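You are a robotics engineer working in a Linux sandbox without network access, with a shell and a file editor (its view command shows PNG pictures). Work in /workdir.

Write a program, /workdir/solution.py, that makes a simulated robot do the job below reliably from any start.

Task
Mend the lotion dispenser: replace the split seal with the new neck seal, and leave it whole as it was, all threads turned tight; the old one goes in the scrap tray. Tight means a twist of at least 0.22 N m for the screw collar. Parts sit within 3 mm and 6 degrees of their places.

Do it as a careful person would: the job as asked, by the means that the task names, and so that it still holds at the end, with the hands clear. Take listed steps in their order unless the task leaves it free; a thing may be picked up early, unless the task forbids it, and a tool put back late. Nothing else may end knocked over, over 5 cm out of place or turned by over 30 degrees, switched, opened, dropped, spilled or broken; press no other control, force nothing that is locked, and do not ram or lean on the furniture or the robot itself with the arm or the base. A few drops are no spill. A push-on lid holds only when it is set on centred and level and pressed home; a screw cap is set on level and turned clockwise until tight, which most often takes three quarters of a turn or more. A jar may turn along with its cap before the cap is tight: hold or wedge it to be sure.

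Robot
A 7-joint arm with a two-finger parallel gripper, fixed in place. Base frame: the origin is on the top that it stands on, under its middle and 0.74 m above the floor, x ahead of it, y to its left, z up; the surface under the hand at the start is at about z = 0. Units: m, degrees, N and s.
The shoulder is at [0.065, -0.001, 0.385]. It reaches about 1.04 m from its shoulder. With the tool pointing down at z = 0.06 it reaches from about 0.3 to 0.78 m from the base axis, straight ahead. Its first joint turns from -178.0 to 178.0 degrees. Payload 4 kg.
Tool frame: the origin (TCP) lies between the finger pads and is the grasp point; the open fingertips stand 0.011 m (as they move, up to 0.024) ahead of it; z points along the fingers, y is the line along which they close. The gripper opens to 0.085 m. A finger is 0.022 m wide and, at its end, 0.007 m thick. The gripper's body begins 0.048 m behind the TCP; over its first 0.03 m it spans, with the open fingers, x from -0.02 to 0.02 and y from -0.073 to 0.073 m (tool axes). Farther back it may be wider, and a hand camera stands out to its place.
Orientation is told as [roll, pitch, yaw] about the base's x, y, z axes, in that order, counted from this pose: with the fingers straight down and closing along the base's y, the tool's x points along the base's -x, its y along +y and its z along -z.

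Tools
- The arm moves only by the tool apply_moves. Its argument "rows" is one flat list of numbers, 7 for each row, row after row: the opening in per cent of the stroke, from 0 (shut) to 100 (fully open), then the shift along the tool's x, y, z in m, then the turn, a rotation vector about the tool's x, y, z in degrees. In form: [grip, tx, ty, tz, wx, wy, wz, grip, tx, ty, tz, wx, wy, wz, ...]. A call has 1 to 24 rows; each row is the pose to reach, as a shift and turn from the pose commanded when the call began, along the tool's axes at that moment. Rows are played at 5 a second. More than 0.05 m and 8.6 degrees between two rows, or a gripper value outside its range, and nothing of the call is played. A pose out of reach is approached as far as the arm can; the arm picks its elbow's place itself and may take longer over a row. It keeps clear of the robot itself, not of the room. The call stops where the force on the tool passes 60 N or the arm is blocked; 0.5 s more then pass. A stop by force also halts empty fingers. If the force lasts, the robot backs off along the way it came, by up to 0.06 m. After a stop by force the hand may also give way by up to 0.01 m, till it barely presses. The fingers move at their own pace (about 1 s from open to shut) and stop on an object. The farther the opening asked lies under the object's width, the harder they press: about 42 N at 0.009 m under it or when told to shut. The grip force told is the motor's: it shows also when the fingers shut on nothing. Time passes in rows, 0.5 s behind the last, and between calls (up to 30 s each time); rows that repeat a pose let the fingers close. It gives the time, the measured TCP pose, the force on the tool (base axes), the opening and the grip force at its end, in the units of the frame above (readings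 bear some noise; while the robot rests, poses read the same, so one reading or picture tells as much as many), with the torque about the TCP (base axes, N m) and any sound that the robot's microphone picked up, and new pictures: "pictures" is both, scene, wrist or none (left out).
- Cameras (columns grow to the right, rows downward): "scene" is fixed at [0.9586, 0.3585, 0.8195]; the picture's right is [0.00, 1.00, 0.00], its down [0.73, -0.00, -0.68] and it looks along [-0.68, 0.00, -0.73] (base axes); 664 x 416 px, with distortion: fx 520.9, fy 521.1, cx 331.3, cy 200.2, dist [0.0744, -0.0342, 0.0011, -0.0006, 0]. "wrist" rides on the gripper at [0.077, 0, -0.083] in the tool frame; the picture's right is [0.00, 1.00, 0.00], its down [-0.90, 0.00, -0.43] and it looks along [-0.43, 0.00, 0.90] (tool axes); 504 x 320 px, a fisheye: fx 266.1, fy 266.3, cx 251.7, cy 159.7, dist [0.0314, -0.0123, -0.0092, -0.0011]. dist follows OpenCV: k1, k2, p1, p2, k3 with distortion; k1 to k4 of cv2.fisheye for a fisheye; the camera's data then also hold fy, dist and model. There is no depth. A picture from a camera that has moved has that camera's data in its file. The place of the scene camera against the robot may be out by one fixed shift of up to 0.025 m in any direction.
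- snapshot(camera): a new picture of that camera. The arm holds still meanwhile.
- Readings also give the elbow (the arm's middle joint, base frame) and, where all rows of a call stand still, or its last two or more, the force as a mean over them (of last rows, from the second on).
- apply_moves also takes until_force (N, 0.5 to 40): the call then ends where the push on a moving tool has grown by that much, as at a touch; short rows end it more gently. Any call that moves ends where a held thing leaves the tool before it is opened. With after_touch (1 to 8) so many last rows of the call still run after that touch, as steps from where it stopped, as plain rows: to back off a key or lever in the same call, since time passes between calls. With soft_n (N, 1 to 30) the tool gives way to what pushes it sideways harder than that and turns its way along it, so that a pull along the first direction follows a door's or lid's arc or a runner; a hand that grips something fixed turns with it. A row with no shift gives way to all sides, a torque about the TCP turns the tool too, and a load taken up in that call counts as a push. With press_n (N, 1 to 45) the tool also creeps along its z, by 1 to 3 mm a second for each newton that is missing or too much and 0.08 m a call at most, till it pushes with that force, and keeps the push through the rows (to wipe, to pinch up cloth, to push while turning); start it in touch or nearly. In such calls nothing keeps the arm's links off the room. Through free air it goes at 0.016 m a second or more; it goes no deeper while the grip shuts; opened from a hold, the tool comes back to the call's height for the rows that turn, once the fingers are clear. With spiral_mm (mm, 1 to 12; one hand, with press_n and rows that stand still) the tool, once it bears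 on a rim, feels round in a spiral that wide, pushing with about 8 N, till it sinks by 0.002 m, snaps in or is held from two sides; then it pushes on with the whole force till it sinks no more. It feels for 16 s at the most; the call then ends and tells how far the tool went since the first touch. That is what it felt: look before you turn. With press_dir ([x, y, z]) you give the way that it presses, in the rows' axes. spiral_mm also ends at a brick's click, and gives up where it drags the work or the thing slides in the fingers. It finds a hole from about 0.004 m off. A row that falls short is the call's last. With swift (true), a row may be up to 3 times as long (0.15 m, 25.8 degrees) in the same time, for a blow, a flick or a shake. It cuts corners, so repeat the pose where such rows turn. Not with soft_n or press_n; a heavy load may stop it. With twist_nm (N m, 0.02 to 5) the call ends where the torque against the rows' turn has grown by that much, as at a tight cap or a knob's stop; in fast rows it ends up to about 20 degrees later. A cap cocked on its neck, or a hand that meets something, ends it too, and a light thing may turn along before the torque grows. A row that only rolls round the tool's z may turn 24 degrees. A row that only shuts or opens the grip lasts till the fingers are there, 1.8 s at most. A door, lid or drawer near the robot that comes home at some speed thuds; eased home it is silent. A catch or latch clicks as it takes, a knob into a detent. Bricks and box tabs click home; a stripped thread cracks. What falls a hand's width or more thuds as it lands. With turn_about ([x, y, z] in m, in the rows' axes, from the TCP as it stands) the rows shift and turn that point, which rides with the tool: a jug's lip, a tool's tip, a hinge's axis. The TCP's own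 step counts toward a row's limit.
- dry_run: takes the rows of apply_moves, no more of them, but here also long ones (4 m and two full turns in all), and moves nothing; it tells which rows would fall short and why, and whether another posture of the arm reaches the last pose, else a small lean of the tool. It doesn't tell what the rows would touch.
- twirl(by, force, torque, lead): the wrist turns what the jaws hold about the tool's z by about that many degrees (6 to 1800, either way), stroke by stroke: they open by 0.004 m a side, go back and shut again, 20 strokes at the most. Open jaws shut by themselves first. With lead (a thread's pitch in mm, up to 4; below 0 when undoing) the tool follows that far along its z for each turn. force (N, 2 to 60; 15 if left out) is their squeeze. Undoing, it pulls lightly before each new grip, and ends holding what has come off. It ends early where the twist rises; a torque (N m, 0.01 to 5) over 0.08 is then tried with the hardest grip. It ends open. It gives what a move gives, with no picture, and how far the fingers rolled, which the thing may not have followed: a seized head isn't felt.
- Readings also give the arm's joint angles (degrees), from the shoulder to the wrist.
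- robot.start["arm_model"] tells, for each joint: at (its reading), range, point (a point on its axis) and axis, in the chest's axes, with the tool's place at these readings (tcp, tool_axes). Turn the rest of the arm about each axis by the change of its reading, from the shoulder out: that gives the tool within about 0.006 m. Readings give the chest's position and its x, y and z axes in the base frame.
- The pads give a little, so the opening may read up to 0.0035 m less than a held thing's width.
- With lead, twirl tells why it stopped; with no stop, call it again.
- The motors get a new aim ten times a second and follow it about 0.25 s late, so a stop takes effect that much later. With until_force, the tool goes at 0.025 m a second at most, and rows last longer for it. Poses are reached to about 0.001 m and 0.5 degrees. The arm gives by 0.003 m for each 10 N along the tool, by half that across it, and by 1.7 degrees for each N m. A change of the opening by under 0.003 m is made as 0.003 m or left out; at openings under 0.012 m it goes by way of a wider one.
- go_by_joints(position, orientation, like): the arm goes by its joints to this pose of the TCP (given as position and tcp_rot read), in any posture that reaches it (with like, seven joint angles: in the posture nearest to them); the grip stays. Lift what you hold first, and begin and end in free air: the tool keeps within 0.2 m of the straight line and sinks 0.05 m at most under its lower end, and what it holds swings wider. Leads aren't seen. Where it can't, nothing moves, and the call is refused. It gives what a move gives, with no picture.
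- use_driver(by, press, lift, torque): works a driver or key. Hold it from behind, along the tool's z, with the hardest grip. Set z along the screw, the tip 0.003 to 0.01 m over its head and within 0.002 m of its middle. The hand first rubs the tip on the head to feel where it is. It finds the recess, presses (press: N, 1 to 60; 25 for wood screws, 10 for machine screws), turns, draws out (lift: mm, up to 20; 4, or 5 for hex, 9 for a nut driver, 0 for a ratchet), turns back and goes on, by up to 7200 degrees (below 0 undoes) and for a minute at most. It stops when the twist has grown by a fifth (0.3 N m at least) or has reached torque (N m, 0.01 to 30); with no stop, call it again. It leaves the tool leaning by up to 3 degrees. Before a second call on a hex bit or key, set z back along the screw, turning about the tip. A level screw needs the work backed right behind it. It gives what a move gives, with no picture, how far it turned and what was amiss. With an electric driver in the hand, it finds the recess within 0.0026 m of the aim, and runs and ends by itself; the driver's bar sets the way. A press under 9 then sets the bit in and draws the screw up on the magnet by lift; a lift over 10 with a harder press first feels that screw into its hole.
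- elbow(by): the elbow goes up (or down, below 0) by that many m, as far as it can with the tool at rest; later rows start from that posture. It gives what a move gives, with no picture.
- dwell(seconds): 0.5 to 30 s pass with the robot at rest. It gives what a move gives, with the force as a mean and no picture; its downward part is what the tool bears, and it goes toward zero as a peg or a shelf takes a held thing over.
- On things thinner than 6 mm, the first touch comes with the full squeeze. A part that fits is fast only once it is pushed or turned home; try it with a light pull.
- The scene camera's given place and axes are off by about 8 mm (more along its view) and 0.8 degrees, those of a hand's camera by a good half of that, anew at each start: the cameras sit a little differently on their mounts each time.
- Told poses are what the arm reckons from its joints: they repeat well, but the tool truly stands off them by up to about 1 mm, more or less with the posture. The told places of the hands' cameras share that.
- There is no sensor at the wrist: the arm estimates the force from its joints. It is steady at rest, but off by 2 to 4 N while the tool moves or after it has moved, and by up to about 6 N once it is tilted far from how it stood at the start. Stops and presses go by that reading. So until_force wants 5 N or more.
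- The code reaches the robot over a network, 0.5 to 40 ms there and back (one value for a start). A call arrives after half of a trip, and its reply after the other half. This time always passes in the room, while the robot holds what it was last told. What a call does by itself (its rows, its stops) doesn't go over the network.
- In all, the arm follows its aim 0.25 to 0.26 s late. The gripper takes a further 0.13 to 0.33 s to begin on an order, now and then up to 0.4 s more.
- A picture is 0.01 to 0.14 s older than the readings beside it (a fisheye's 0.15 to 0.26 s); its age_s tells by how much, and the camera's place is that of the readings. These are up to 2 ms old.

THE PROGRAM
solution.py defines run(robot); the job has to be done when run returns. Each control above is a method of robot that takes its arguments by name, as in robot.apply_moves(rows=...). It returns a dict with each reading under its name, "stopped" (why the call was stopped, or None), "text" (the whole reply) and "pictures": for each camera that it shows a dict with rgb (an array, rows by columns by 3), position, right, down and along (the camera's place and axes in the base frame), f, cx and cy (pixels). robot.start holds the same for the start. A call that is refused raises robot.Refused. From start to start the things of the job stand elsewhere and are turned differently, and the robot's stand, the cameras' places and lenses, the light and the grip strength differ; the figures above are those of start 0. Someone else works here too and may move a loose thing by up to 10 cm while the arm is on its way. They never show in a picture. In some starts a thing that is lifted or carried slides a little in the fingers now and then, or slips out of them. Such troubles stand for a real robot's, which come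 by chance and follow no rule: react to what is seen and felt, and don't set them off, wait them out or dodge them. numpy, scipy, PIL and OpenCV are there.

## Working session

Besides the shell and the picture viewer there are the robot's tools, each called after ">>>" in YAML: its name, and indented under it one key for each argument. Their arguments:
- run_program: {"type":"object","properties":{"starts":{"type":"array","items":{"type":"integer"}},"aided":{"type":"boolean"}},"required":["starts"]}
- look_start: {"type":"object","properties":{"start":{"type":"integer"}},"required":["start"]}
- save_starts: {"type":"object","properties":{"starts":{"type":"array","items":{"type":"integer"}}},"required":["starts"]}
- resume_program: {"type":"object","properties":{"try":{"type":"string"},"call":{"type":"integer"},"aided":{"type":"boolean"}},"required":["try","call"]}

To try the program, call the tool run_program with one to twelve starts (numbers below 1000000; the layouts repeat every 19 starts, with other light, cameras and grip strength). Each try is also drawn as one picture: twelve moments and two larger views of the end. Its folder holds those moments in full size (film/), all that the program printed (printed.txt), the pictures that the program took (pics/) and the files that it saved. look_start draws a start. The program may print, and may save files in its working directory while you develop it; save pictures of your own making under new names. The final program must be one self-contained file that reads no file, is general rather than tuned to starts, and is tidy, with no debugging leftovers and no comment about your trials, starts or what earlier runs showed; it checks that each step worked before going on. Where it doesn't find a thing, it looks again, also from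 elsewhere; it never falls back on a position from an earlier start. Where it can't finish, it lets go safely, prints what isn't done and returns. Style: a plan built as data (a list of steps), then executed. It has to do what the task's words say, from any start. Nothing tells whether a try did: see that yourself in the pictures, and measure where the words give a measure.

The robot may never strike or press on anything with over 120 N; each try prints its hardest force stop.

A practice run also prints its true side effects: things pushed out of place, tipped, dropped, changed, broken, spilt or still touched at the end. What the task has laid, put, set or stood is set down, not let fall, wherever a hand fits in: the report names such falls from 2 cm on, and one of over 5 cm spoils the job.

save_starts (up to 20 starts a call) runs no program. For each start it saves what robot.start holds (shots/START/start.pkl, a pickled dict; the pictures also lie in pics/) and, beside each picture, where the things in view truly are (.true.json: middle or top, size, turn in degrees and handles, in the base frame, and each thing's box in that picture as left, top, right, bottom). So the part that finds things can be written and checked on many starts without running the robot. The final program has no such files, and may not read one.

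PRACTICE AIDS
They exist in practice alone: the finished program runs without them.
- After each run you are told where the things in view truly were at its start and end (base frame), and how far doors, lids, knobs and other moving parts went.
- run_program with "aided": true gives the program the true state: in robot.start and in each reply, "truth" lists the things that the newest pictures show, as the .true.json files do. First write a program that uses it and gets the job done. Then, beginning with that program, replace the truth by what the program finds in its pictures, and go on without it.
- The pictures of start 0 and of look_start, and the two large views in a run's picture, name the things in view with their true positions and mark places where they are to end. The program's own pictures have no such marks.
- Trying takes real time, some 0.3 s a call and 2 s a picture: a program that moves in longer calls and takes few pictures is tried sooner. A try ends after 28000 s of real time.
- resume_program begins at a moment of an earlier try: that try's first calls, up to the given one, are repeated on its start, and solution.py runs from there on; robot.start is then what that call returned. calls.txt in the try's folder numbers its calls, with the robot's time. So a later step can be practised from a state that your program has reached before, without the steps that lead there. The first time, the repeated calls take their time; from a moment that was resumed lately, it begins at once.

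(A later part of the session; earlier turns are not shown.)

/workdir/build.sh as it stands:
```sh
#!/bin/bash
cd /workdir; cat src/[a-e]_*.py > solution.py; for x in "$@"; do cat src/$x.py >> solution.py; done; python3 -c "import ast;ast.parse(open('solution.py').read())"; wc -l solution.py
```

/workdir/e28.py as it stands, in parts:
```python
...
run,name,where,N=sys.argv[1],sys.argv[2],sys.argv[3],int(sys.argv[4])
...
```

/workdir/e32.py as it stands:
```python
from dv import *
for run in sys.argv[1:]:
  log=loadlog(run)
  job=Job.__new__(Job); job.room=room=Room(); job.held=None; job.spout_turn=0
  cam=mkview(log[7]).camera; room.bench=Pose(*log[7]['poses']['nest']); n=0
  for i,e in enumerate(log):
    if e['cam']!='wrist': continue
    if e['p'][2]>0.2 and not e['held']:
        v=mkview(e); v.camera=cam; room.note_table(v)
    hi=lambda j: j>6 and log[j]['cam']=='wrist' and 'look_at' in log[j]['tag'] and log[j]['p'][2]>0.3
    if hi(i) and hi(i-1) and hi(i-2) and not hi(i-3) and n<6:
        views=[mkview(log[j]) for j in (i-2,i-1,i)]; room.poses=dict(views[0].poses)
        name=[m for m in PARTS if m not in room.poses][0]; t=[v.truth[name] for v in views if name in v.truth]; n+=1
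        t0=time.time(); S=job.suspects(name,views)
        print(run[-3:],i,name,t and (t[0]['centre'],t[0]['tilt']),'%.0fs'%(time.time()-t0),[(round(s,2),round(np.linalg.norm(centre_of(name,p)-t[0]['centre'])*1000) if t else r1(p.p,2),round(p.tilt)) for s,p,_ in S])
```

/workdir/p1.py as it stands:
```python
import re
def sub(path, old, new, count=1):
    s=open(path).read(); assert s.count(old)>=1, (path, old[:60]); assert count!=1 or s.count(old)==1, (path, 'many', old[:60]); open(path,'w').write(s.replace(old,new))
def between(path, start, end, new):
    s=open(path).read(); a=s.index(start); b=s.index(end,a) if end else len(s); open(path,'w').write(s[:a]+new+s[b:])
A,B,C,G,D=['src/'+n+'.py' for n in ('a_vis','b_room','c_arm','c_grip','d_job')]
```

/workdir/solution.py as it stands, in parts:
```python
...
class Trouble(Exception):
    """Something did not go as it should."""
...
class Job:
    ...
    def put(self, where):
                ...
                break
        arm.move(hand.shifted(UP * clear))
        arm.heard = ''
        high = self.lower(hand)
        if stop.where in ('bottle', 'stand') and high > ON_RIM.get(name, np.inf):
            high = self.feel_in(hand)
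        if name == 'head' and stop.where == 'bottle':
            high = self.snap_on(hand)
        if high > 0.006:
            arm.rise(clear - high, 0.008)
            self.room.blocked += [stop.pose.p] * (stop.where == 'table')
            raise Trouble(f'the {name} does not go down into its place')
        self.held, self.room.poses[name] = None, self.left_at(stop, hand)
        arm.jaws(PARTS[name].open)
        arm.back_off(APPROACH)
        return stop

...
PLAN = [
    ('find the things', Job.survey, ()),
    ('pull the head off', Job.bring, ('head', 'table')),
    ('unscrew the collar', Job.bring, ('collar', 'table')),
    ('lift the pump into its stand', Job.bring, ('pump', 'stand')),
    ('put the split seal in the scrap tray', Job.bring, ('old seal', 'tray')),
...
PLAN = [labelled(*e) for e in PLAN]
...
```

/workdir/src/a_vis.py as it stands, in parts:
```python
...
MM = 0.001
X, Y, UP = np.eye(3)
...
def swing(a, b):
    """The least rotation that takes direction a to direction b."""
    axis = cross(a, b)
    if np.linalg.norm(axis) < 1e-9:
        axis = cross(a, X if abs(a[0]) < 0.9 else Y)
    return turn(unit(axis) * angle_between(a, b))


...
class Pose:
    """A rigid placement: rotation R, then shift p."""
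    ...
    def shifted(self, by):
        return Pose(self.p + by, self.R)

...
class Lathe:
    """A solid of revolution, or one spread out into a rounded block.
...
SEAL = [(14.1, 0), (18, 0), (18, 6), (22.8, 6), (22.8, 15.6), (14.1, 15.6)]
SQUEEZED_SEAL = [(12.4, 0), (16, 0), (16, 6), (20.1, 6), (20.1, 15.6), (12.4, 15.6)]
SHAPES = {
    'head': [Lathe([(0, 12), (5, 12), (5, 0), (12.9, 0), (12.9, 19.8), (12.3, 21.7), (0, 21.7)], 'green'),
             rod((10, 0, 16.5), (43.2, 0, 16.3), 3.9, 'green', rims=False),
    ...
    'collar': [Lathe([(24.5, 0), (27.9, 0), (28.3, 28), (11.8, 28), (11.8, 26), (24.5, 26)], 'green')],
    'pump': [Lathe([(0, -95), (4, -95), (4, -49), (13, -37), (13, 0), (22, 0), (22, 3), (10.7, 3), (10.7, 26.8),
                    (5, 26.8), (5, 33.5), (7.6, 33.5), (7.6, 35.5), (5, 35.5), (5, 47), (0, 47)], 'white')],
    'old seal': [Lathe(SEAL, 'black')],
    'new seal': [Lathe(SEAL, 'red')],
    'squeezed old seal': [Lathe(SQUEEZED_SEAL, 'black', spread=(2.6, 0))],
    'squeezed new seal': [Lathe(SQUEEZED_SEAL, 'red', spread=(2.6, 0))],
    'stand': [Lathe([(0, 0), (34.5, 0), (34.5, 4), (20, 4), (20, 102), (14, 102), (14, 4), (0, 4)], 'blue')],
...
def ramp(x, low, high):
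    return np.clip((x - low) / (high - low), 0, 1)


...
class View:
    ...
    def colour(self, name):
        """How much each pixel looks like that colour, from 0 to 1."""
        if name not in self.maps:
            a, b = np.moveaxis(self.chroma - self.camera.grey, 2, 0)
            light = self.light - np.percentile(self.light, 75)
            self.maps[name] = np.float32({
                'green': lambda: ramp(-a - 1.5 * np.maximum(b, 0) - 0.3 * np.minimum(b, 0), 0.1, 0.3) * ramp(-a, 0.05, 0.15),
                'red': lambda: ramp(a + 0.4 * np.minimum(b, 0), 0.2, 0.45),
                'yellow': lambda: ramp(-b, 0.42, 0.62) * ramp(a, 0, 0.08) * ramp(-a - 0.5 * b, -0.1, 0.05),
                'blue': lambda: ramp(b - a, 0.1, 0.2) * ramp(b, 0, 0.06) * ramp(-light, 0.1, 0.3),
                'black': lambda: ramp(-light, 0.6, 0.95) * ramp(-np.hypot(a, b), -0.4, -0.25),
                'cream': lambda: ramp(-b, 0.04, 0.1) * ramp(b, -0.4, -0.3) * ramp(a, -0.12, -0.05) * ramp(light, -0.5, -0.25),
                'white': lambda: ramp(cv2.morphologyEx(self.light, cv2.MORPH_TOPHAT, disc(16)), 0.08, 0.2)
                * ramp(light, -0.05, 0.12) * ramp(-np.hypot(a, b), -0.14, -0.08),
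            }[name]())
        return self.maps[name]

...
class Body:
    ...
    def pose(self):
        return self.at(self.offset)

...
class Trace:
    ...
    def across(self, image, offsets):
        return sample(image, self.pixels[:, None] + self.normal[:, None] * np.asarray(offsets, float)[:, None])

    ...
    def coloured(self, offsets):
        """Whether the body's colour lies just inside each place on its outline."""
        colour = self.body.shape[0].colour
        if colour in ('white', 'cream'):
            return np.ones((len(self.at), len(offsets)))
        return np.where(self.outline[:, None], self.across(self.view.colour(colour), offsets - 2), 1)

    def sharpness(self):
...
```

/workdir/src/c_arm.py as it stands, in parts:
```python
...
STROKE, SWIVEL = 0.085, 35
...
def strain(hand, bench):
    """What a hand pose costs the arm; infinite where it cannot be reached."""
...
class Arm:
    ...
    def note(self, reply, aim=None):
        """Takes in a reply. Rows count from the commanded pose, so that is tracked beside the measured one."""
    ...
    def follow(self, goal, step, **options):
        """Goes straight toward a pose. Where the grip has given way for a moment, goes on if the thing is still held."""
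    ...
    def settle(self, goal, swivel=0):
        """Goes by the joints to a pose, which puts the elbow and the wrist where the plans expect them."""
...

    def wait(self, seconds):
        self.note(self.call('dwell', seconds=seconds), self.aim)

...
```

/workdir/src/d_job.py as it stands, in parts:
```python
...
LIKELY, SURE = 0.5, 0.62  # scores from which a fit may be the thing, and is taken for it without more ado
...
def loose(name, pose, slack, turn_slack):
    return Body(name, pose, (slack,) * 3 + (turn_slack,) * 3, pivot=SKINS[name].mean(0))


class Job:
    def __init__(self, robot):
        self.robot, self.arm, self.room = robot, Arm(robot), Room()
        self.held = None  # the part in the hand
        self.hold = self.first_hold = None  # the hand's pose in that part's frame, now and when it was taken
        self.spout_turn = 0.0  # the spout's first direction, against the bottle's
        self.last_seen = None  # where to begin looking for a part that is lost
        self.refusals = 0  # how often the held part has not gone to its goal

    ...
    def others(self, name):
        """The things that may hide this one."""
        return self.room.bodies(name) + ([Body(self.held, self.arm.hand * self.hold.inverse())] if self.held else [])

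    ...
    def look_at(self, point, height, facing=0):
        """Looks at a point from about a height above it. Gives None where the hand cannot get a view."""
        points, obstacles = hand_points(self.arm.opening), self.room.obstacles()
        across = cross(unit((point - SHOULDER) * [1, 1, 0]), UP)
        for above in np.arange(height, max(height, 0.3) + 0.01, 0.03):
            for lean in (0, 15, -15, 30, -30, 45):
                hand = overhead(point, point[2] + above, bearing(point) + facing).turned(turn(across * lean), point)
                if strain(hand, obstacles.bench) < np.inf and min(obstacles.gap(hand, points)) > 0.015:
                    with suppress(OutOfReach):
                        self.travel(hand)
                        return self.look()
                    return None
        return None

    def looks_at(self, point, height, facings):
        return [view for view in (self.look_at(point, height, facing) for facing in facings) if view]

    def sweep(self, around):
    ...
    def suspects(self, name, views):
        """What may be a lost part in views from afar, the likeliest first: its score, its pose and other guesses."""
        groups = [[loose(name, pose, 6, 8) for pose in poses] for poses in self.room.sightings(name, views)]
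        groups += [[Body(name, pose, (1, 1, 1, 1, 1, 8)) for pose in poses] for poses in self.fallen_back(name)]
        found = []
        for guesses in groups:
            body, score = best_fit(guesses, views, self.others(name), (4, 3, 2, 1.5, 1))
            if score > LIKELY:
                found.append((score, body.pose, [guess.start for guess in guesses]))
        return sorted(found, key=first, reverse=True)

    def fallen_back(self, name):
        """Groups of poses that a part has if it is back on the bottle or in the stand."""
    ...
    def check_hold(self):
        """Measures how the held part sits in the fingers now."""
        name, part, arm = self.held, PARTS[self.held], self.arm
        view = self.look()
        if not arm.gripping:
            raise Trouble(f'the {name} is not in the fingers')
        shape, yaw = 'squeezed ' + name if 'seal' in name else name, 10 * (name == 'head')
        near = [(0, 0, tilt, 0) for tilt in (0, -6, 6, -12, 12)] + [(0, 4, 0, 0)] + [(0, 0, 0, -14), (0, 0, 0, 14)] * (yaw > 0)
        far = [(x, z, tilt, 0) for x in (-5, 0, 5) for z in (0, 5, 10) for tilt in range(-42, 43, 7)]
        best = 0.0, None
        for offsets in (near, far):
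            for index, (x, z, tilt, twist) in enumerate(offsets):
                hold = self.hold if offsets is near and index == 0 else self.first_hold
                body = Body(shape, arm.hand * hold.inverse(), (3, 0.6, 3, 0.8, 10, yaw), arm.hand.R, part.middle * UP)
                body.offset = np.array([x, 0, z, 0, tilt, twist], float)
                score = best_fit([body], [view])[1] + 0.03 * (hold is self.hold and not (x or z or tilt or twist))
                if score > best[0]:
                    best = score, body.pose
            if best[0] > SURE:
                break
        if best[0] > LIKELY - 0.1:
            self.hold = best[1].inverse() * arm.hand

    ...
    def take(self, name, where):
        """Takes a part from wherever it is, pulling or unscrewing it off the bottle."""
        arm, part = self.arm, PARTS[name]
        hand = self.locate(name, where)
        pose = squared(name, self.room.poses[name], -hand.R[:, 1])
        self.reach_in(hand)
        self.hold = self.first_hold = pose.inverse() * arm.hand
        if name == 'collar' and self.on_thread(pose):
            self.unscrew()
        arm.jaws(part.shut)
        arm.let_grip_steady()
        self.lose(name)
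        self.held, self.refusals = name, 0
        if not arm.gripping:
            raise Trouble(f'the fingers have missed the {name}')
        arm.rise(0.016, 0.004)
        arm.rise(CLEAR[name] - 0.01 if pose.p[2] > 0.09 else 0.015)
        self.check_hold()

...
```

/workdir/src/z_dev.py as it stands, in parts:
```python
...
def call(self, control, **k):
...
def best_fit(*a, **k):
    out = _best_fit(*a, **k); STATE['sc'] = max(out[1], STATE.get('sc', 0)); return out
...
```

```bash
cd /workdir && cp -r src src_v4 && cat > p7.py <<'EOF'
from p1 import *
# 1. pale check for the pump unless it is held
sub(A, """SHAPES = {
    'head':""", """PUMP = [(0, -95), (4, -95), (4, -49), (13, -37), (13, 0), (22, 0), (22, 3), (10.7, 3), (10.7, 26.8),
        (5, 26.8), (5, 33.5), (7.6, 33.5), (7.6, 35.5), (5, 35.5), (5, 47), (0, 47)]
SHAPES = {
    'head':""")
between(A, "    'pump': [Lathe([(0, -95)", "    'old seal': [Lathe(SEAL", "    'pump': [Lathe(PUMP, 'white')],\n")
sub(A, """    'squeezed old seal': [""", """    'held pump': [Lathe(PUMP, 'shaded')],
    'held old seal': [""")
sub(A, "    'squeezed new seal': [", "    'held new seal': [")
sub(A, """                'white': lambda: ramp(cv2""", """                'pale': lambda: ramp(light, -1.0, -0.7) * ramp(-np.hypot(a, b), -0.28, -0.18),
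                'white': lambda: ramp(cv2""")
sub(A, """        if colour in ('white', 'cream'):
            return np.ones((len(self.at), len(offsets)))
        return np.where(self.outline[:, None], self.across(self.view.colour(colour), offsets - 2), 1)
""", """        if colour in ('shaded', 'cream'):
            return np.ones((len(self.at), len(offsets)))
        image = self.view.colour('pale' if colour == 'white' else colour)
        return np.where(self.outline[:, None], self.across(image, offsets - 2), 1)
""")
sub(D, "shape, yaw = 'squeezed ' + name if 'seal' in name else name, 10 * (name == 'head')",
       "shape, yaw = 'held ' + name if 'held ' + name in SHAPES else name, 10 * (name == 'head')")
# 2. second round for the pump
sub(D, """            body, score = best_fit(guesses, views, self.others(name), (4, 3, 2, 1.5, 1))
            if score > LIKELY:
                found""", """            body, score = best_fit(guesses, views, self.others(name), (4, 3, 2, 1.5, 1))
            if name == 'pump' and score > LIKELY - 0.2:
                slid = [loose(name, body.pose.shifted(by * MM * body.pose.axis), 3, 4) for by in (-8, -4, 0, 4, 8)]
                body, score = best_fit(slid, views, self.others(name), (2, 1.5, 1))
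            if score > LIKELY:
                found""")
# 3. posture
sub(D, """        with suppress(OutOfReach):
            arm.follow(Pose(hub.p, swing(arm.aim.axis, -UP) @ arm.aim.R), 0.035)
        arm.settle(hub, swivel)
""", """        with suppress(OutOfReach):
            arm.follow(Pose(hub.p, swing(arm.aim.axis, -UP) @ arm.aim.R), 0.035)
        for _ in range(2):
            with suppress(OutOfReach):
                return arm.settle(hub, swivel)
            with suppress(OutOfReach):
                arm.lift_elbow(0.3 * (strain(arm.aim, self.room.bench) < SWIVEL))
                arm.follow(hub, 0.035)
""")
sub(C, """    def wait(self, seconds):""", """    def lift_elbow(self, by):
        if by:
            self.note(self.call('elbow', by=by))

    def wait(self, seconds):""")
# 4. a hold that has changed
sub(D, """        shape, yaw = 'held '""", """        if abs(arm.width - self.first_width) > 0.005:
            self.refusals = max(self.refusals, 2)
        shape, yaw = 'held '""")
sub(D, """        self.held, self.refusals = name, 0
""", """        self.held, self.refusals, self.first_width = name, 0, arm.width
""")
sub(D, """        self.refusals = 0  # how often""", """        self.first_width = None  # the opening when it was taken
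        self.refusals = 0  # how often""")
EOF
python3 p7.py && grep -n "squeezed" src/*.py e28.py e32.py | head; cat src/z_dev.py; cat src/y_inject.py; cat lg.sh
```

```text
# ======== dev wrapper ========
import pickle, time, traceback, builtins
_f = open('dev.txt', 'w'); LOG = []; TRUTH = {}; STATE = {}
NAME = {'pump head': 'head', 'screw collar': 'collar', 'lotion pump': 'pump', 'split seal': 'old seal', 'neck seal': 'new seal'}
def dprint(*a):
    _f.write(' '.join(map(str, a)) + '\n'); _f.flush()
def print(*a):
    dprint('>>', *a); builtins.print(*a)
def r1(x, k=1): return np.round(np.array(x, float), k).tolist()
def centre_of(name, pose):
    s = SKINS[name]; return pose.apply((s.min(0) + s.max(0)) / 2 if name != 'head' else np.array([0.0195, 0, 0.011]))
def versus(name, pose):
    t = TRUTH.get(name)
    if not t: return ''
    return f"err {r1((centre_of(name, pose) - t['centre']) * 1000)} tilt {pose.tilt:.1f}/{t['tilt']}" + (f" yaw {wrap(pose.yaw - t['yaw']):.1f}" if name == 'head' else '')
_call = Arm.call
def call(self, control, **k):
    r = _call(self, control, **k); STATE['n'] = STATE.get('n', 0) + 1
    for t in r.get('truth', []): TRUTH[NAME.get(t['name'], t['name'])] = t
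    if control == 'snapshot':
        job = STATE['job']
        LOG.append(dict(tag=f"{STATE.get('step','')} {sys._getframe(2).f_code.co_name if sys._getframe(2).f_code.co_name != 'look' else sys._getframe(3).f_code.co_name}", cam=k['camera'], pic=r['pictures'][k['camera']], p=self.hand.p, R=self.hand.R, truth=r.get('truth'), width=self.width, held=job.held,
                        hold=(job.hold.p, job.hold.R) if job.held else None, mount=(self.cameras['wrist'].mount.p, self.cameras['wrist'].mount.R), grey=self.cameras[k['camera']].grey,
                        poses={n: (p.p, p.R) for n, p in job.room.poses.items()}, call=STATE['n']))
    elif 'position' in r:
        if self.bench is not None and hasattr(self, 'hand'):
            _h2 = Pose(r['position'], Rotation.from_euler('xyz', r['tcp_rot'], degrees=True).as_matrix() @ turn(UP * 180) @ DOWN)
            STATE['headroom'] = min(STATE.get('headroom', (9, 0)), (round(headroom(self.bench, np.array(r['elbow']), _h2), 3), STATE['n']))
        extra = {x: r[x] for x in r if x in ('heard', 'fingers rolled') or 'reach' in x or 'first touch' in x}
        if r['stopped'] or extra: dprint('    #%d' % STATE['n'], r['t'], control, (r['stopped'] or '')[:60], extra, r['position'], r['contact_force'], r['width'])
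    return r
Arm.call = call
import sys
def traced(cls, name, show):
    f = getattr(cls, name)
    def g(self, *a, **k):
        out = f(self, *a, **k); dprint('   ', name, show(self, a, out)); return out
    setattr(cls, name, g); return g
traced(Job, 'measure', lambda s, a, o: f'[{len(LOG)-1}] {a[0]} {o[1]:.2f} {r1(o[0].p*1000)} {versus(a[0], o[0])}')
traced(Job, 'check_hold', lambda s, a, o: f'[{len(LOG)-1}] {s.held} in hand {r1(s.hold.inverse().p*1000)} {r1(turn_of(DOWN @ s.hold.R))} sc {STATE.get("sc",0):.2f} w {s.arm.width} f {s.arm.reply["grip_force"]} {versus(s.held, s.arm.hand * s.hold.inverse())}')
traced(Job, 'refit', lambda s, a, o: f'{a[0]} {o[1]:.2f} {r1(o[0].p*1000)} tilt {o[0].tilt:.1f} yaw {o[0].yaw:.1f}' + (f" true {TRUTH['bulk lotion bottle']['centre'][:2]} {TRUTH['bulk lotion bottle']['yaw']}" if a[0] in ('bottle', 'neck') and 'bulk lotion bottle' in TRUTH else ''))
for _n in ('lower', 'feel_in', 'snap_on'): traced(Job, _n, lambda s, a, o: f'{o*1000:.1f}')
traced(Job, 'calibrate', lambda s, a, o: f"{o} {r1(s.arm.cameras['wrist'].mount.p*1000)} {r1(turn_of(s.arm.cameras['wrist'].mount.R),2)} spout {s.spout_turn:.1f}")
def _h(h): return f"lean {angle_between(h.axis,-UP):.0f}{'U' if h.R[2,0]>0 else 'D'} roll {posture(h).joints[6] if posture(h) else 999:.0f} strain {strain(h, STATE['job'].room.bench):.0f} at {r1(h.p*1000,0)}"
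traced(Job, 'choose_grip', lambda s, a, o: f'{a[0]} {_h(o)}')
traced(Job, 'choose_stop', lambda s, a, o: f'{o[0].where} tilt {o[0].pose.tilt:.0f} {_h(o[1])}')
traced(Job, 'inspect', lambda s, a, o: f'[{len(LOG)-1}] #{STATE["n"]} {a[0]} {o} ' + (f'{r1(s.room.poses[a[0]].p*1000)} tilt {s.room.poses[a[0]].tilt:.0f} {versus(a[0], s.room.poses[a[0]])}' if o else f'{r1(a[1].p*1000)}'))
traced(Job, 'change_posture', lambda s, a, o: f'#{STATE["n"]} {a}')
traced(Job, 'recover', lambda s, a, o: f'#{STATE["n"]} held {s.held} {r1(s.arm.hand.p*1000,0)}')
_best_fit = best_fit
def best_fit(*a, **k):
    out = _best_fit(*a, **k); STATE['sc'] = max(out[1], STATE.get('sc', 0)); return out
_ch = Job.check_hold
def check_hold(self):
    STATE['sc'] = 0; _ch(self)
Job.check_hold = check_hold
_init = Job.__init__
def init(self, robot):
    _init(self, robot); STATE['job'] = self
Job.__init__ = init
def labelled(label, step, args):
    def g(job, *a):
        STATE['step'] = ' '.join(a)[:12] or label[:8]; dprint(f'== {label} #{STATE.get("n",0)} t={job.arm.reply["t"]}')
        try: step(job, *a)
        except Trouble: raise
        except Exception: dprint('CRASH', traceback.format_exc()); raise
    return label, g, args
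PLAN = [labelled(*e) for e in PLAN]
_run = run
def run(robot):
    t0 = time.process_time()
    try: _run(robot)
    except Exception: dprint(traceback.format_exc()); builtins.print(traceback.format_exc()[-600:])
    finally:
        dprint('cpu', round(time.process_time() - t0), 'calls', STATE.get('n'), 'headroom', STATE.get('headroom'))
        pickle.dump(LOG, open('log.pkl', 'wb'))


INJECT = dict(p=0.45, only=None)
_play, _take = Arm.play, Job.take
def take(self, name, where):
    if 'rng' not in STATE:
        STATE['rng'] = np.random.default_rng(int(self.robot.start['pictures']['scene']['rgb'].astype(np.int64).sum())); STATE['seen'] = set()
    STATE['left'] = None
    _take(self, name, where)
    rng, key = STATE['rng'], (STATE.get('step'), STATE.get('cycle'))
    if key not in STATE['seen']:
        STATE['seen'].add(key)
        if rng.random() < INJECT['p'] and (INJECT['only'] is None or name in INJECT['only']):
            goal = self.goal(name, where)[0].pose.p
            STATE['left'] = rng.uniform(0.0, 1) * (np.linalg.norm((goal - self.arm.hand.p)[:2]) + (0 if name == 'pump' else 0.12))
Job.take = take
def play(self, poses, **options):
    job = STATE['job']
    if job.held and STATE.get('left') is not None and not options:
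        for i, (a, b) in enumerate(zip([self.aim] + poses, poses)):
            STATE['left'] -= np.linalg.norm(a.p - b.p)
            if STATE['left'] < 0:
                STATE['left'] = None
                poses = (poses + poses[-1:] * 2)[:i + 1]
                rows = self.rows(poses); shut = self.opening
                for k in range(max(i - 2, 0), len(poses)): rows[7 * k] = 100 * (PARTS[job.held].width + 0.005) / STROKE
                self.note(self.call('apply_moves', rows=rows), poses[-1]); self.wait(0.5); _play(self, [self.aim] * 2); self.wait(2); self.look('scene')
                t, b = TRUTH.get(job.held, {}), job.room.poses['bottle']
                dprint('INJECT', job.held, '#%d' % STATE['n'], 'from', r1(b.local(self.hand.p), 2), 'to', r1(b.local(np.array(t.get('centre', (0, 0, 0)))), 3), 'tilt', t.get('tilt'))
                raise Trouble('injected drop')
    _play(self, poses, **options)
Arm.play = play
#!/bin/bash
# lg.sh run "from-pattern" "to-pattern"
sed -n "/$2/,/$3/p" runs/$1/dev.txt | grep -v '^    refit' | sed 's/stopped in row/row/; s/the force on the tool changed by as much[ a-z]*/touch/; s/apply_moves//; s/the tool went since the first touch/went/' | cut -c1-${4:-190}
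```

```bash
cd /workdir && cat > p8.py <<'EOF'
from p1 import *
sub(D, """        if abs(arm.width - self.first_width) > 0.005:
            self.refusals = max(self.refusals, 2)
""", """        if abs(arm.width - self.held_width) > 0.005:
            self.held_width, self.refusals = arm.width, 2
            raise Trouble(f'the {name} has turned over in the fingers')
""")
sub(D, "self.held, self.refusals, self.first_width = name, 0, arm.width", "self.held, self.held_width, self.refusals = name, arm.width, 0")
sub(D, "self.first_width = None  # the opening when it was taken", "self.held_width = None  # how wide it is between the fingers")
sub(D, """        if high > 0.006:
            arm.rise""", """        if high > 0.006 and not (stop.where == 'table' and self.refusals > 2):
            arm.rise""")
s=open(A).read()
doc='''"""Mends the lotion dispenser: takes it apart, swaps the neck seal and puts it together again.

Things are found by fitting the edges of their shapes to pictures from the hand's camera. Each part is measured before
it is taken, checked in the fingers, lowered by feel and looked at again in its place. A part that has been moved or
has fallen is searched for and taken up from however it lies. The order of the work is in PLAN, at the end.
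"""
'''
open(A,'w').write(doc+s)
EOF
python3 p8.py && ./build.sh z_dev && python3 -m pyflakes solution.py 2>&1 | head; awk 'length>130' solution.py | wc -l; ls runs | tail -3
```

```text
1880 solution.py
python3.13: No module named pyflakes
13
031_start206
031_start212
032_start212
```

>>> run_program:
  starts: [300,301,302,303,304,305]
  aided: false

```text
start 300: the program ran to its end; ended at 547 s after 297 calls; force stops 0; side effects: none; picture: runs/033_start300/film.png
truly, at the start (base frame, m): neck seal middle [0.625, -0.01, 0.008], turned -2.0 degrees; lotion pump middle [0.45, 0.01, 0.12], turned 0.0 degrees; screw collar middle [0.45, 0.01, 0.135], turned 0.0 degrees; pump head middle [0.47, 0.01, 0.189], turned 0.0 degrees; scrap top [0.652, -0.134, 0.004], turned 18.0 degrees; bulk lotion bottle middle [0.45, 0.01, 0.069], turned 0.0 degrees
truly, at the end (base frame, m): lotion pump middle [0.45, 0.01, 0.119], turned -8.0 degrees; screw collar middle [0.45, 0.009, 0.135], turned 118.0 degrees; pump head middle [0.47, 0.01, 0.189], turned 0.0 degrees; split seal middle [0.654, -0.136, 0.012], turned -44.0 degrees; scrap top [0.652, -0.134, 0.004], turned 18.0 degrees; bulk lotion bottle middle [0.45, 0.009, 0.069], turned 0.0 degrees; scrap tray middle [0.652, -0.134, 0.011], turned 18.0 degrees
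The dispenser is mended.

start 301: the program ran to its end; ended at 809 s after 439 calls; force stops 0; side effects: none; picture: runs/033_start301/film.png
truly, at the start (base frame, m): neck seal middle [0.548, 0.047, 0.008], turned -24.0 degrees; lotion pump middle [0.4, 0.11, 0.12], turned 0.0 degrees; screw collar middle [0.4, 0.11, 0.135], turned 0.0 degrees; pump head middle [0.42, 0.11, 0.189], turned 0.0 degrees; scrap top [0.591, -0.074, 0.004], turned 63.0 degrees; bulk lotion bottle middle [0.4, 0.11, 0.069], turned 0.0 degrees; dispenser leaflet middle [0.599, 0.34, 0.133], turned 7.0 degrees
truly, at the end (base frame, m): lotion pump middle [0.4, 0.109, 0.119], turned 2.0 degrees; screw collar middle [0.401, 0.11, 0.135], turned -143.0 degrees; pump head middle [0.42, 0.11, 0.189], turned 1.0 degrees; split seal middle [0.593, -0.073, 0.012], turned -25.0 degrees; scrap top [0.59, -0.074, 0.004], turned 64.0 degrees; bulk lotion bottle middle [0.401, 0.11, 0.069], turned 2.0 degrees; dispenser leaflet middle [0.599, 0.34, 0.133], turned 7.0 degrees; scrap tray middle [0.59, -0.074, 0.011], turned 64.0 degrees
  collar: it has slipped out of the fingers
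  head: the spout points another way than before
The dispenser is mended.

start 302: the program ran to its end; ended at 704 s after 387 calls; force stops 0; side effects: none; picture: runs/033_start302/film.png
truly, at the start (base frame, m): neck seal middle [0.36, 0.509, 0.008], turned -130.0 degrees; lotion pump middle [0.311, 0.396, 0.12], turned 45.0 degrees; screw collar middle [0.311, 0.396, 0.135], turned 45.0 degrees; pump head middle [0.325, 0.41, 0.189], turned 45.0 degrees; scrap top [0.498, 0.552, 0.004], turned -41.0 degrees; bulk lotion bottle middle [0.311, 0.396, 0.069], turned 45.0 degrees
truly, at the end (base frame, m): lotion pump middle [0.311, 0.396, 0.119], turned 67.0 degrees; screw collar middle [0.312, 0.396, 0.135], turned 75.0 degrees; pump head middle [0.325, 0.41, 0.189], turned 46.0 degrees; split seal middle [0.499, 0.553, 0.012], turned 40.0 degrees; scrap top [0.498, 0.552, 0.004], turned -41.0 degrees; bulk lotion bottle middle [0.312, 0.396, 0.069], turned 46.0 degrees; scrap tray middle [0.498, 0.552, 0.011], turned -41.0 degrees; dispenser leaflet middle [0.374, 0.752, 0.133], turned 39.0 degrees
  pump: it has slipped out of the fingers
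  pump: it has slipped out of the fingers
The dispenser is mended.

start 303: the program ran to its end; ended at 535 s after 311 calls; force stops 0; side effects: none; picture: runs/033_start303/film.png
truly, at the start (base frame, m): neck seal middle [0.689, 0.256, 0.008], turned 52.0 degrees; lotion pump middle [0.55, 0.21, 0.12], turned 0.0 degrees; screw collar middle [0.55, 0.21, 0.135], turned 0.0 degrees; pump head middle [0.57, 0.21, 0.189], turned 0.0 degrees; scrap top [0.759, 0.13, 0.004], turned 56.0 degrees
truly, at the end (base frame, m): lotion pump middle [0.551, 0.21, 0.119], turned 1.0 degrees; screw collar middle [0.55, 0.21, 0.135], turned 135.0 degrees; pump head middle [0.57, 0.211, 0.189], turned 1.0 degrees; split seal middle [0.76, 0.13, 0.012], turned -27.0 degrees; scrap top [0.759, 0.13, 0.004], turned 56.0 degrees; bulk lotion bottle middle [0.55, 0.21, 0.069], turned 1.0 degrees; scrap tray middle [0.759, 0.13, 0.011], turned 56.0 degrees; dispenser leaflet middle [0.863, 0.421, 0.133], turned -5.0 degrees
The dispenser is mended.

start 304: the program ran to its end; ended at 671 s after 355 calls; force stops 0; side effects: none; picture: runs/033_start304/film.png
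truly, at the start (base frame, m): neck seal middle [0.49, 0.397, 0.008], turned -154.0 degrees; lotion pump middle [0.311, 0.325, 0.12], turned 45.0 degrees; screw collar middle [0.311, 0.325, 0.135], turned 45.0 degrees; pump head middle [0.325, 0.339, 0.189], turned 45.0 degrees; scrap top [0.538, 0.505, 0.004], turned 62.0 degrees; bulk lotion bottle middle [0.311, 0.325, 0.069], turned 45.0 degrees
truly, at the end (base frame, m): lotion pump middle [0.311, 0.324, 0.119], turned 44.0 degrees; screw collar middle [0.311, 0.325, 0.135], turned 171.0 degrees; pump head middle [0.325, 0.338, 0.189], turned 45.0 degrees; split seal middle [0.54, 0.505, 0.012], turned -8.0 degrees; scrap top [0.538, 0.505, 0.004], turned 62.0 degrees; bulk lotion bottle middle [0.311, 0.325, 0.069], turned 44.0 degrees; dispenser leaflet middle [0.289, 0.618, 0.133], turned 39.0 degrees; scrap tray middle [0.538, 0.505, 0.011], turned 62.0 degrees
  head: the spout points another way than before
The dispenser is mended.

start 305: the program ran to its end; ended at 480 s after 269 calls; force stops 0; side effects: none; picture: runs/033_start305/film.png
truly, at the start (base frame, m): neck seal middle [0.588, 0.044, 0.008], turned 134.0 degrees; lotion pump middle [0.5, 0.16, 0.12], turned 0.0 degrees; screw collar middle [0.5, 0.16, 0.135], turned 0.0 degrees; pump head middle [0.52, 0.16, 0.189], turned 0.0 degrees; scrap top [0.749, 0.117, 0.004], turned 9.0 degrees
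truly, at the end (base frame, m): lotion pump middle [0.5, 0.16, 0.119], turned -1.0 degrees; screw collar middle [0.5, 0.159, 0.135], turned 130.0 degrees; pump head middle [0.519, 0.16, 0.189], turned -1.0 degrees; split seal middle [0.75, 0.12, 0.012], turned 49.0 degrees; scrap top [0.749, 0.117, 0.004], turned 9.0 degrees; bulk lotion bottle middle [0.5, 0.159, 0.069], turned -1.0 degrees; scrap tray middle [0.749, 0.117, 0.011], turned 9.0 degrees; dispenser leaflet middle [0.729, 0.42, 0.133], turned 13.0 degrees
The dispenser is mended.
```

```bash
cd /workdir && ./lg.sh 033_start301 "== unscrew" "== lift" 170; echo ......; ./lg.sh 033_start301 "== set the collar" "cpu" 170
```

```text
== unscrew the collar #44 t=67.3
    choose_grip collar lean 0D roll 0 strain 0 at [400.0, 110.0, 150.0]
    measure [10] collar 0.70 [400.5, 109.6, 121.0] 
    choose_grip collar lean 0D roll -0 strain 0 at [400.0, 110.0, 150.0]
    #53 139.5 twirl it has come off its thread and is still held {'fingers rolled': -760.0} [0.3997, 0.1096, 0.1613] [0.5, 1.2, -0.1] 0.0556
    check_hold [11] collar in hand [0.9, 0.2, 27.5] [0.4, 0.8, -0.1] sc 0.69 w 0.0556 f 35.3 
    choose_stop table tilt 0 lean 1U roll 1 strain 0 at [609.0, 150.0, 28.0]
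    #61 150.6  row 1: the held thing left the tool; the commande {'heard': 'thud'} [0.5446, 0.1374, 0.243] [1.1, 0.0, 0.7] 0.0452
>>   collar: it has slipped out of the fingers
    recover #66 held None [545.0, 137.0, 288.0]
    inspect [17] #90 collar True [584.4, 173.9, 28.0] tilt 180 
    choose_grip collar lean 65U roll 145 strain 10 at [588.0, 163.0, 21.0]
    measure [18] collar 0.86 [584.3, 173.7, 28.0] 
    choose_grip collar lean 65U roll 145 strain 10 at [588.0, 162.0, 21.0]
    check_hold [19] collar in hand [11.9, -0.3, 6.3] [-0.0, -114.8, -0.2] sc 0.60 w 0.0553 f 35.8 
    choose_stop table tilt 55 lean 60D roll -40 strain 3 at [623.0, 132.0, 43.0]
    check_hold [20] collar in hand [11.5, 0.2, 7.1] [0.4, -116.7, 0.5] sc 0.65 w 0.0553 f 34.8 
    lower -1.3
    inspect [26] #136 collar True [626.2, 108.9, 0.0] tilt 0 
    choose_grip collar lean 0D roll 0 strain 0 at [626.0, 109.0, 29.0]
    measure [27] collar 0.78 [626.2, 109.0, 0.0] 
    choose_grip collar lean 0D roll 0 strain 0 at [626.0, 109.0, 29.0]
    check_hold [28] collar in hand [1.4, 0.8, 26.8] [0.2, 0.6, -0.1] sc 0.69 w 0.056 f 35.0 
    choose_stop table tilt 0 lean 1U roll 0 strain 0 at [608.0, 150.0, 27.0]
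    check_hold [29] collar in hand [1.0, 0.4, 26.9] [0.2, 0.5, -0.1] sc 0.70 w 0.056 f 34.9 
    lower 1.7
    measure [30] collar 0.79 [609.6, 150.3, 0.0] 
== lift the pump into its stand #159 t=306.4
......
== set the collar on #269 t=449.4
    choose_grip collar lean 0D roll 0 strain 0 at [610.0, 150.0, 29.0]
    measure [49] collar 0.80 [609.5, 150.2, 0.0] 
    choose_grip collar lean 0D roll -0 strain 0 at [610.0, 150.0, 29.0]
    check_hold [50] collar in hand [-0.2, 0.5, 28.2] [0.4, 0.8, 0.2] sc 0.69 w 0.056 f 34.4 
    choose_stop bottle tilt 0 lean 1U roll 1 strain 0 at [399.0, 109.0, 156.0]
    check_hold [51] collar in hand [1.0, 0.6, 27.0] [0.0, 0.6, 0.2] sc 0.70 w 0.056 f 34.3 
    #290 478.7  row 7: touch{} [0.3986, 0.1094, 0.1563] [4.8, 0.1, -0.3] 0.056
    lower 1.8
    measure [52] collar 0.72 [399.4, 109.2, 127.5] 
== turn the collar tight #294 t=482.4
    choose_grip collar lean 0D roll 0 strain 0 at [399.0, 109.0, 156.0]
    measure [53] collar 0.69 [399.7, 109.3, 127.5] 
    choose_grip collar lean 0D roll 0 strain 0 at [400.0, 109.0, 156.0]
    #301 559.8 twirl the twist at the wrist rose to the torque asked for {'fingers rolled': 767.0} [0.3999, 0.1107, 0.1506] [-0.3, 2.5, 1.9] 0.0697
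== look at the stem #310 t=569.5
== press the head on #316 t=576.6
    choose_grip head lean 0D roll 0 strain 0 at [401.0, -53.0, 26.0]
    measure [58] head 0.97 [400.7, -52.6, 0.0] 
    choose_grip head lean 0D roll 0 strain 0 at [401.0, -53.0, 26.0]
    check_hold [59] head in hand [-0.9, 0.8, 26.5] [-0.1, 1.7, -0.1] sc 0.91 w 0.0259 f 35.8 
    choose_stop bottle tilt 0 lean 2U roll -18 strain 1 at [399.0, 111.0, 205.0]
    check_hold [60] head in hand [-1.3, 0.6, 25.3] [-0.0, 3.5, -0.8] sc 0.49 w 0.0256 f 35.3 
    #335 606.4  row 5: touch{} [0.3988, 0.1103, 0.2127] [-0.7, 0.6, 2.8] 0.0256
    lower 9.4
    #342 612.9   {'heard': 'snap'} [0.3989, 0.1102, 0.2032] [-4.6, -0.5, 12.4] 0.0256
    snap_on -0.1
    measure [61] head 0.52 [400.0, 109.8, 178.0] 
    inspect [67] #376 head True [399.2, 109.7, 178.0] tilt 0 
>>   head: the spout points another way than before
    recover #378 held None [414.0, 112.0, 336.0]
    inspect [73] #401 head True [399.3, 109.9, 178.0] tilt 0 
    choose_grip head lean 0U roll -8 strain 1 at [399.0, 110.0, 204.0]
    measure [74] head 0.72 [399.7, 109.5, 178.0] 
    choose_grip head lean 0U roll -8 strain 1 at [400.0, 110.0, 204.0]
    #411 776.8   {'heard': 'pop'} [0.4006, 0.1094, 0.2212] [-0.5, -0.3, 1.5] 0.0259
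    check_hold [75] head in hand [-0.5, 0.3, 26.9] [-0.2, 2.1, -0.0] sc 0.86 w 0.0259 f 35.9 
    choose_stop bottle tilt 0 lean 2U roll -19 strain 1 at [399.0, 110.0, 205.0]
    check_hold [76] head in hand [-0.2, 0.6, 26.2] [-0.1, 2.1, -0.0] sc 0.84 w 0.0259 f 35.5 
    #421 785.5  row 5: touch{} [0.3986, 0.1098, 0.2118] [0.2, 1.4, -1.8] 0.0259
    lower 7.6
    #427 791.1   {'heard': 'snap'} [0.3988, 0.11, 0.2048] [-1.8, 0.3, 10.1] 0.0259
    snap_on 0.6
    #433 801.9  row 20: touch{} [0.3994, 0.1097, 0.2241] [-1.6, -0.5, 5.2] 0.0
    measure [77] head 0.80 [400.1, 109.5, 178.0] 
>> The dispenser is mended.
cpu 119 calls 439 headroom (np.float64(0.12), 81)
```

View /workdir/runs/033_start302/film.png

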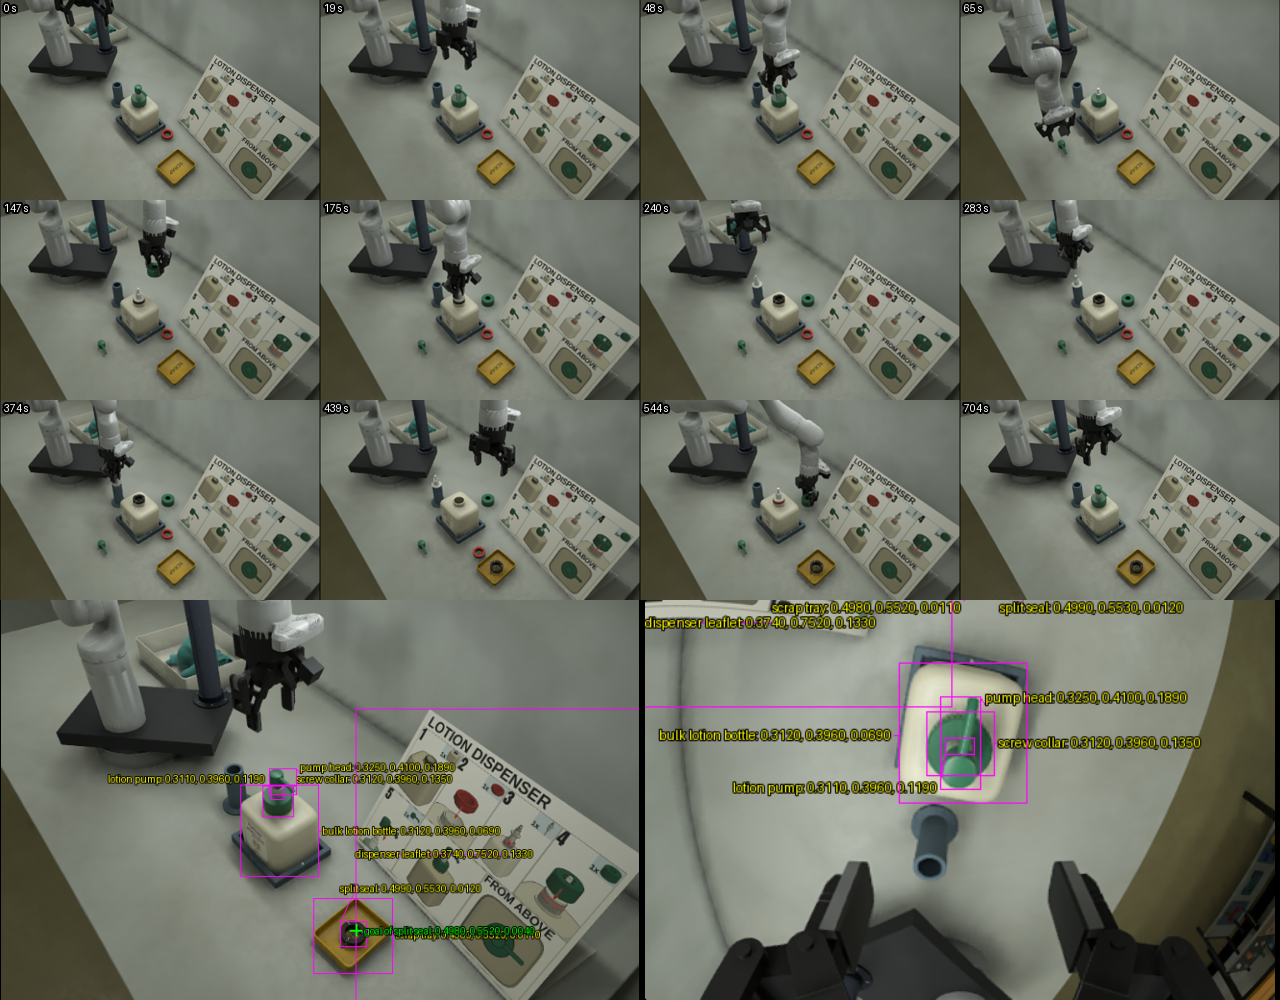

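```bash
cd /workdir && ./lg.sh 033_start302 "== lift" "== put the split" 170; echo ......; ./lg.sh 033_start304 "== look at the stem" "cpu" 170; grep -A8 "== look at the stem" runs/033_start30[14]/dev.txt | grep refit | cut -c1-140;  grep "refit head" runs/033_start30[14]/dev.txt | tail -14 | cut -c1-140; grep calibrate runs/033_*/dev.txt
```

```text
== lift the pump into its stand #73 t=162.7
    choose_grip pump lean 0D roll 0 strain 0 at [310.0, 396.0, 176.0]
    measure [14] pump 0.78 [310.3, 396.4, 143.0] 
    choose_grip pump lean 0D roll 0 strain 0 at [310.0, 396.0, 176.0]
    check_hold [15] pump in hand [-0.1, -0.7, 32.3] [-0.2, -0.2, -0.2] sc 0.78 w 0.0216 f 38.4 
    choose_stop stand tilt 0 lean 0D roll -1 strain 0 at [198.0, 281.0, 134.0]
    check_hold [16] pump in hand [-0.7, -0.4, 32.7] [-0.3, -0.6, -0.2] sc 0.73 w 0.0216 f 37.2 
    #92 185.8  row 1: the held thing left the tool; the commande {} [0.1982, 0.2825, 0.2424] [0.6, 0.8, -0.6] 0.0
>>   pump: it has slipped out of the fingers
    recover #96 held None [199.0, 283.0, 288.0]
    inspect [22] #119 pump True [197.8, 283.9, 102.0] tilt 0 
    choose_grip pump lean 0U roll 0 strain 0 at [198.0, 284.0, 135.0]
    measure [23] pump 0.84 [197.6, 284.0, 102.0] 
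    choose_grip pump lean 0U roll 0 strain 0 at [198.0, 284.0, 135.0]
    check_hold [24] pump in hand [-0.0, -0.7, 32.8] [-0.4, -0.4, -0.1] sc 0.74 w 0.0221 f 37.8 
    choose_stop stand tilt 0 lean 1D roll -1 strain 0 at [198.0, 281.0, 135.0]
    check_hold [25] pump in hand [-0.1, -0.6, 32.4] [-0.4, -0.3, -0.1] sc 0.75 w 0.0221 f 37.4 
    #137 277.9  row 5: the held thing left the tool; the commande {} [0.1977, 0.2812, 0.2097] [0.9, 1.3, 0.0] 0.0
>>   pump: it has slipped out of the fingers
    recover #142 held None [197.0, 282.0, 255.0]
    inspect [31] #164 pump True [196.2, 283.4, 102.0] tilt 0 
    choose_grip pump lean 0U roll 0 strain 0 at [196.0, 283.0, 135.0]
    measure [32] pump 0.85 [196.1, 283.4, 102.0] 
    choose_grip pump lean 0U roll 0 strain 0 at [196.0, 283.0, 135.0]
    check_hold [33] pump in hand [-0.8, -0.3, 32.8] [0.1, -0.3, 0.1] sc 0.79 w 0.0216 f 37.2 
    choose_stop stand tilt 0 lean 0D roll 0 strain 0 at [198.0, 282.0, 135.0]
    check_hold [34] pump in hand [-0.6, -0.5, 33.0] [0.1, -0.2, 0.1] sc 0.72 w 0.0216 f 38.0 
    #183 376.1  row 7: touch{} [0.1979, 0.2819, 0.1354] [1.0, 1.6, 1.0] 0.0216
    lower 0.4
    measure [35] pump 0.83 [197.4, 282.2, 102.0] 
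== put the split seal in the scrap tray #187 t=379.7
......
== look at the stem #225 t=433.7
== press the head on #231 t=440.6
    choose_grip head lean 0D roll -0 strain 0 at [432.0, 203.0, 26.0]
    measure [41] head 0.98 [432.1, 202.7, 0.0] 
    choose_grip head lean 0D roll -0 strain 0 at [432.0, 203.0, 26.0]
    check_hold [42] head in hand [-0.0, 0.4, 26.3] [-0.2, 0.2, 0.1] sc 0.94 w 0.0259 f 35.1 
    choose_stop bottle tilt 0 lean 0U roll -8 strain 1 at [311.0, 324.0, 204.0]
    check_hold [43] head in hand [0.3, 0.5, 26.4] [-0.1, 1.0, 0.2] sc 0.90 w 0.0259 f 34.2 
    #252 465.5  row 5: touch{} [0.3108, 0.3242, 0.2115] [0.1, -0.5, 0.2] 0.0256
    lower 7.1
    #258 471.0   {'heard': 'snap'} [0.3106, 0.3241, 0.204] [-1.8, -2.6, 9.6] 0.0256
    snap_on -0.4
    measure [44] head 0.56 [311.5, 324.0, 178.0] 
    inspect [50] #291 head True [311.1, 323.7, 178.0] tilt 0 
>>   head: the spout points another way than before
    recover #293 held None [323.0, 332.0, 336.0]
    inspect [56] #314 head True [311.1, 323.7, 178.0] tilt 0 
    choose_grip head lean 0U roll -15 strain 1 at [311.0, 324.0, 204.0]
    measure [57] head 0.83 [311.3, 323.9, 178.0] 
    choose_grip head lean 0U roll -15 strain 1 at [311.0, 324.0, 204.0]
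    #324 638.0   {'heard': 'pop'} [0.3115, 0.3234, 0.2213] [-0.7, -1.8, -0.8] 0.0259
    check_hold [58] head in hand [0.4, 0.6, 26.5] [-0.0, 1.0, -0.5] sc 0.86 w 0.0259 f 35.2 
    choose_stop bottle tilt 0 lean 1U roll -7 strain 0 at [310.0, 324.0, 204.0]
    check_hold [59] head in hand [0.1, 0.4, 26.7] [-0.1, 1.1, -0.4] sc 0.85 w 0.0259 f 34.6 
    #334 646.2  row 3: touch{} [0.3106, 0.3234, 0.2155] [-0.3, -1.2, 0.5] 0.0259
    lower 10.8
    #342 653.5   {'heard': 'snap'} [0.3105, 0.3236, 0.2048] [-2.4, -6.3, 12.9] 0.0259
    snap_on 0.1
    measure [60] head 0.67 [311.6, 323.5, 178.0] 
>> The dispenser is mended.
cpu 102 calls 355 headroom (np.float64(0.141), 282)
runs/033_start301/dev.txt-    refit collar 0.78 [400.1, 110.3, 121.0] tilt 0.0 yaw 0.0
runs/033_start301/dev.txt-    refit bottle 0.60 [400.7, 110.0, 0.0] tilt 0.0 yaw 1.2
runs/033_start301/dev.txt-    refit pump 0.79 [399.3, 109.8, 143.0] tilt 0.0 yaw 0.0
runs/033_start301/dev.txt-    refit head 0.97 [400.7, -52.6, 0.0] tilt 0.0 yaw -8.5
runs/033_start301/dev.txt-    refit head 0.97 [400.2, -52.4, -0.6] tilt 0.9 yaw -8.5
runs/033_start304/dev.txt-    refit collar 0.74 [311.6, 324.8, 121.0] tilt 0.0 yaw 0.0
runs/033_start304/dev.txt-    refit bottle 0.60 [312.2, 325.0, 0.0] tilt 0.0 yaw 44.8
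runs/033_start304/dev.txt-    refit pump 0.78 [311.3, 324.0, 143.0] tilt 0.0 yaw 0.0
runs/033_start304/dev.txt-    refit head 0.98 [432.1, 202.7, 0.0] tilt 0.0 yaw 28.6
runs/033_start304/dev.txt-    refit head 0.98 [431.8, 202.7, -0.1] tilt 1.0 yaw 28.6
runs/033_start301/dev.txt:    refit head 0.80 [400.1, 109.5, 178.0] tilt 0.0 yaw 1.3
runs/033_start301/dev.txt:    refit head 0.77 [398.9, 109.7, 176.9] tilt 2.4 yaw 0.7
runs/033_start304/dev.txt:    refit head 0.82 [311.5, 324.9, 178.0] tilt 0.0 yaw 45.3
runs/033_start304/dev.txt:    refit head 0.81 [311.4, 324.7, 177.9] tilt 0.5 yaw 45.3
runs/033_start304/dev.txt:    refit head 0.97 [432.2, 203.1, 0.0] tilt 0.0 yaw 28.4
runs/033_start304/dev.txt:    refit head 0.97 [431.8, 203.0, -0.4] tilt 1.2 yaw 28.5
runs/033_start304/dev.txt:    refit head 0.98 [432.1, 202.7, 0.0] tilt 0.0 yaw 28.6
runs/033_start304/dev.txt:    refit head 0.98 [431.8, 202.7, -0.1] tilt 1.0 yaw 28.6
runs/033_start304/dev.txt:    refit head 0.56 [311.5, 324.0, 178.0] tilt 0.0 yaw 44.9
runs/033_start304/dev.txt:    refit head 0.55 [311.5, 324.0, 178.4] tilt 0.5 yaw 44.9
runs/033_start304/dev.txt:    refit head 0.83 [311.3, 323.9, 178.0] tilt 0.0 yaw 37.3
runs/033_start304/dev.txt:    refit head 0.85 [311.0, 323.6, 177.8] tilt 1.1 yaw 37.3
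runs/033_start304/dev.txt:    refit head 0.67 [311.6, 323.5, 178.0] tilt 0.0 yaw 45.2
runs/033_start304/dev.txt:    refit head 0.68 [311.2, 323.2, 177.3] tilt 0.8 yaw 45.1
runs/033_start300/dev.txt:    calibrate True [0.6, 2.0, -14.2] [-0.42, -0.2, 0.18] spout 0.1
runs/033_start301/dev.txt:    calibrate True [-2.7, -3.2, -11.5] [-0.38, 0.11, -0.16] spout -0.3
runs/033_start302/dev.txt:    calibrate True [-1.3, -5.7, -5.8] [-0.7, 0.4, -0.44] spout 0.0
runs/033_start303/dev.txt:    calibrate True [-5.1, 0.3, -5.6] [0.39, 0.03, 1.07] spout -0.4
runs/033_start304/dev.txt:    calibrate True [0.8, -1.4, 3.5] [-0.03, 0.17, -0.15] spout -0.0
runs/033_start305/dev.txt:    calibrate True [-0.4, -4.8, -5.4] [0.02, 0.34, -0.54] spout -0.3
```

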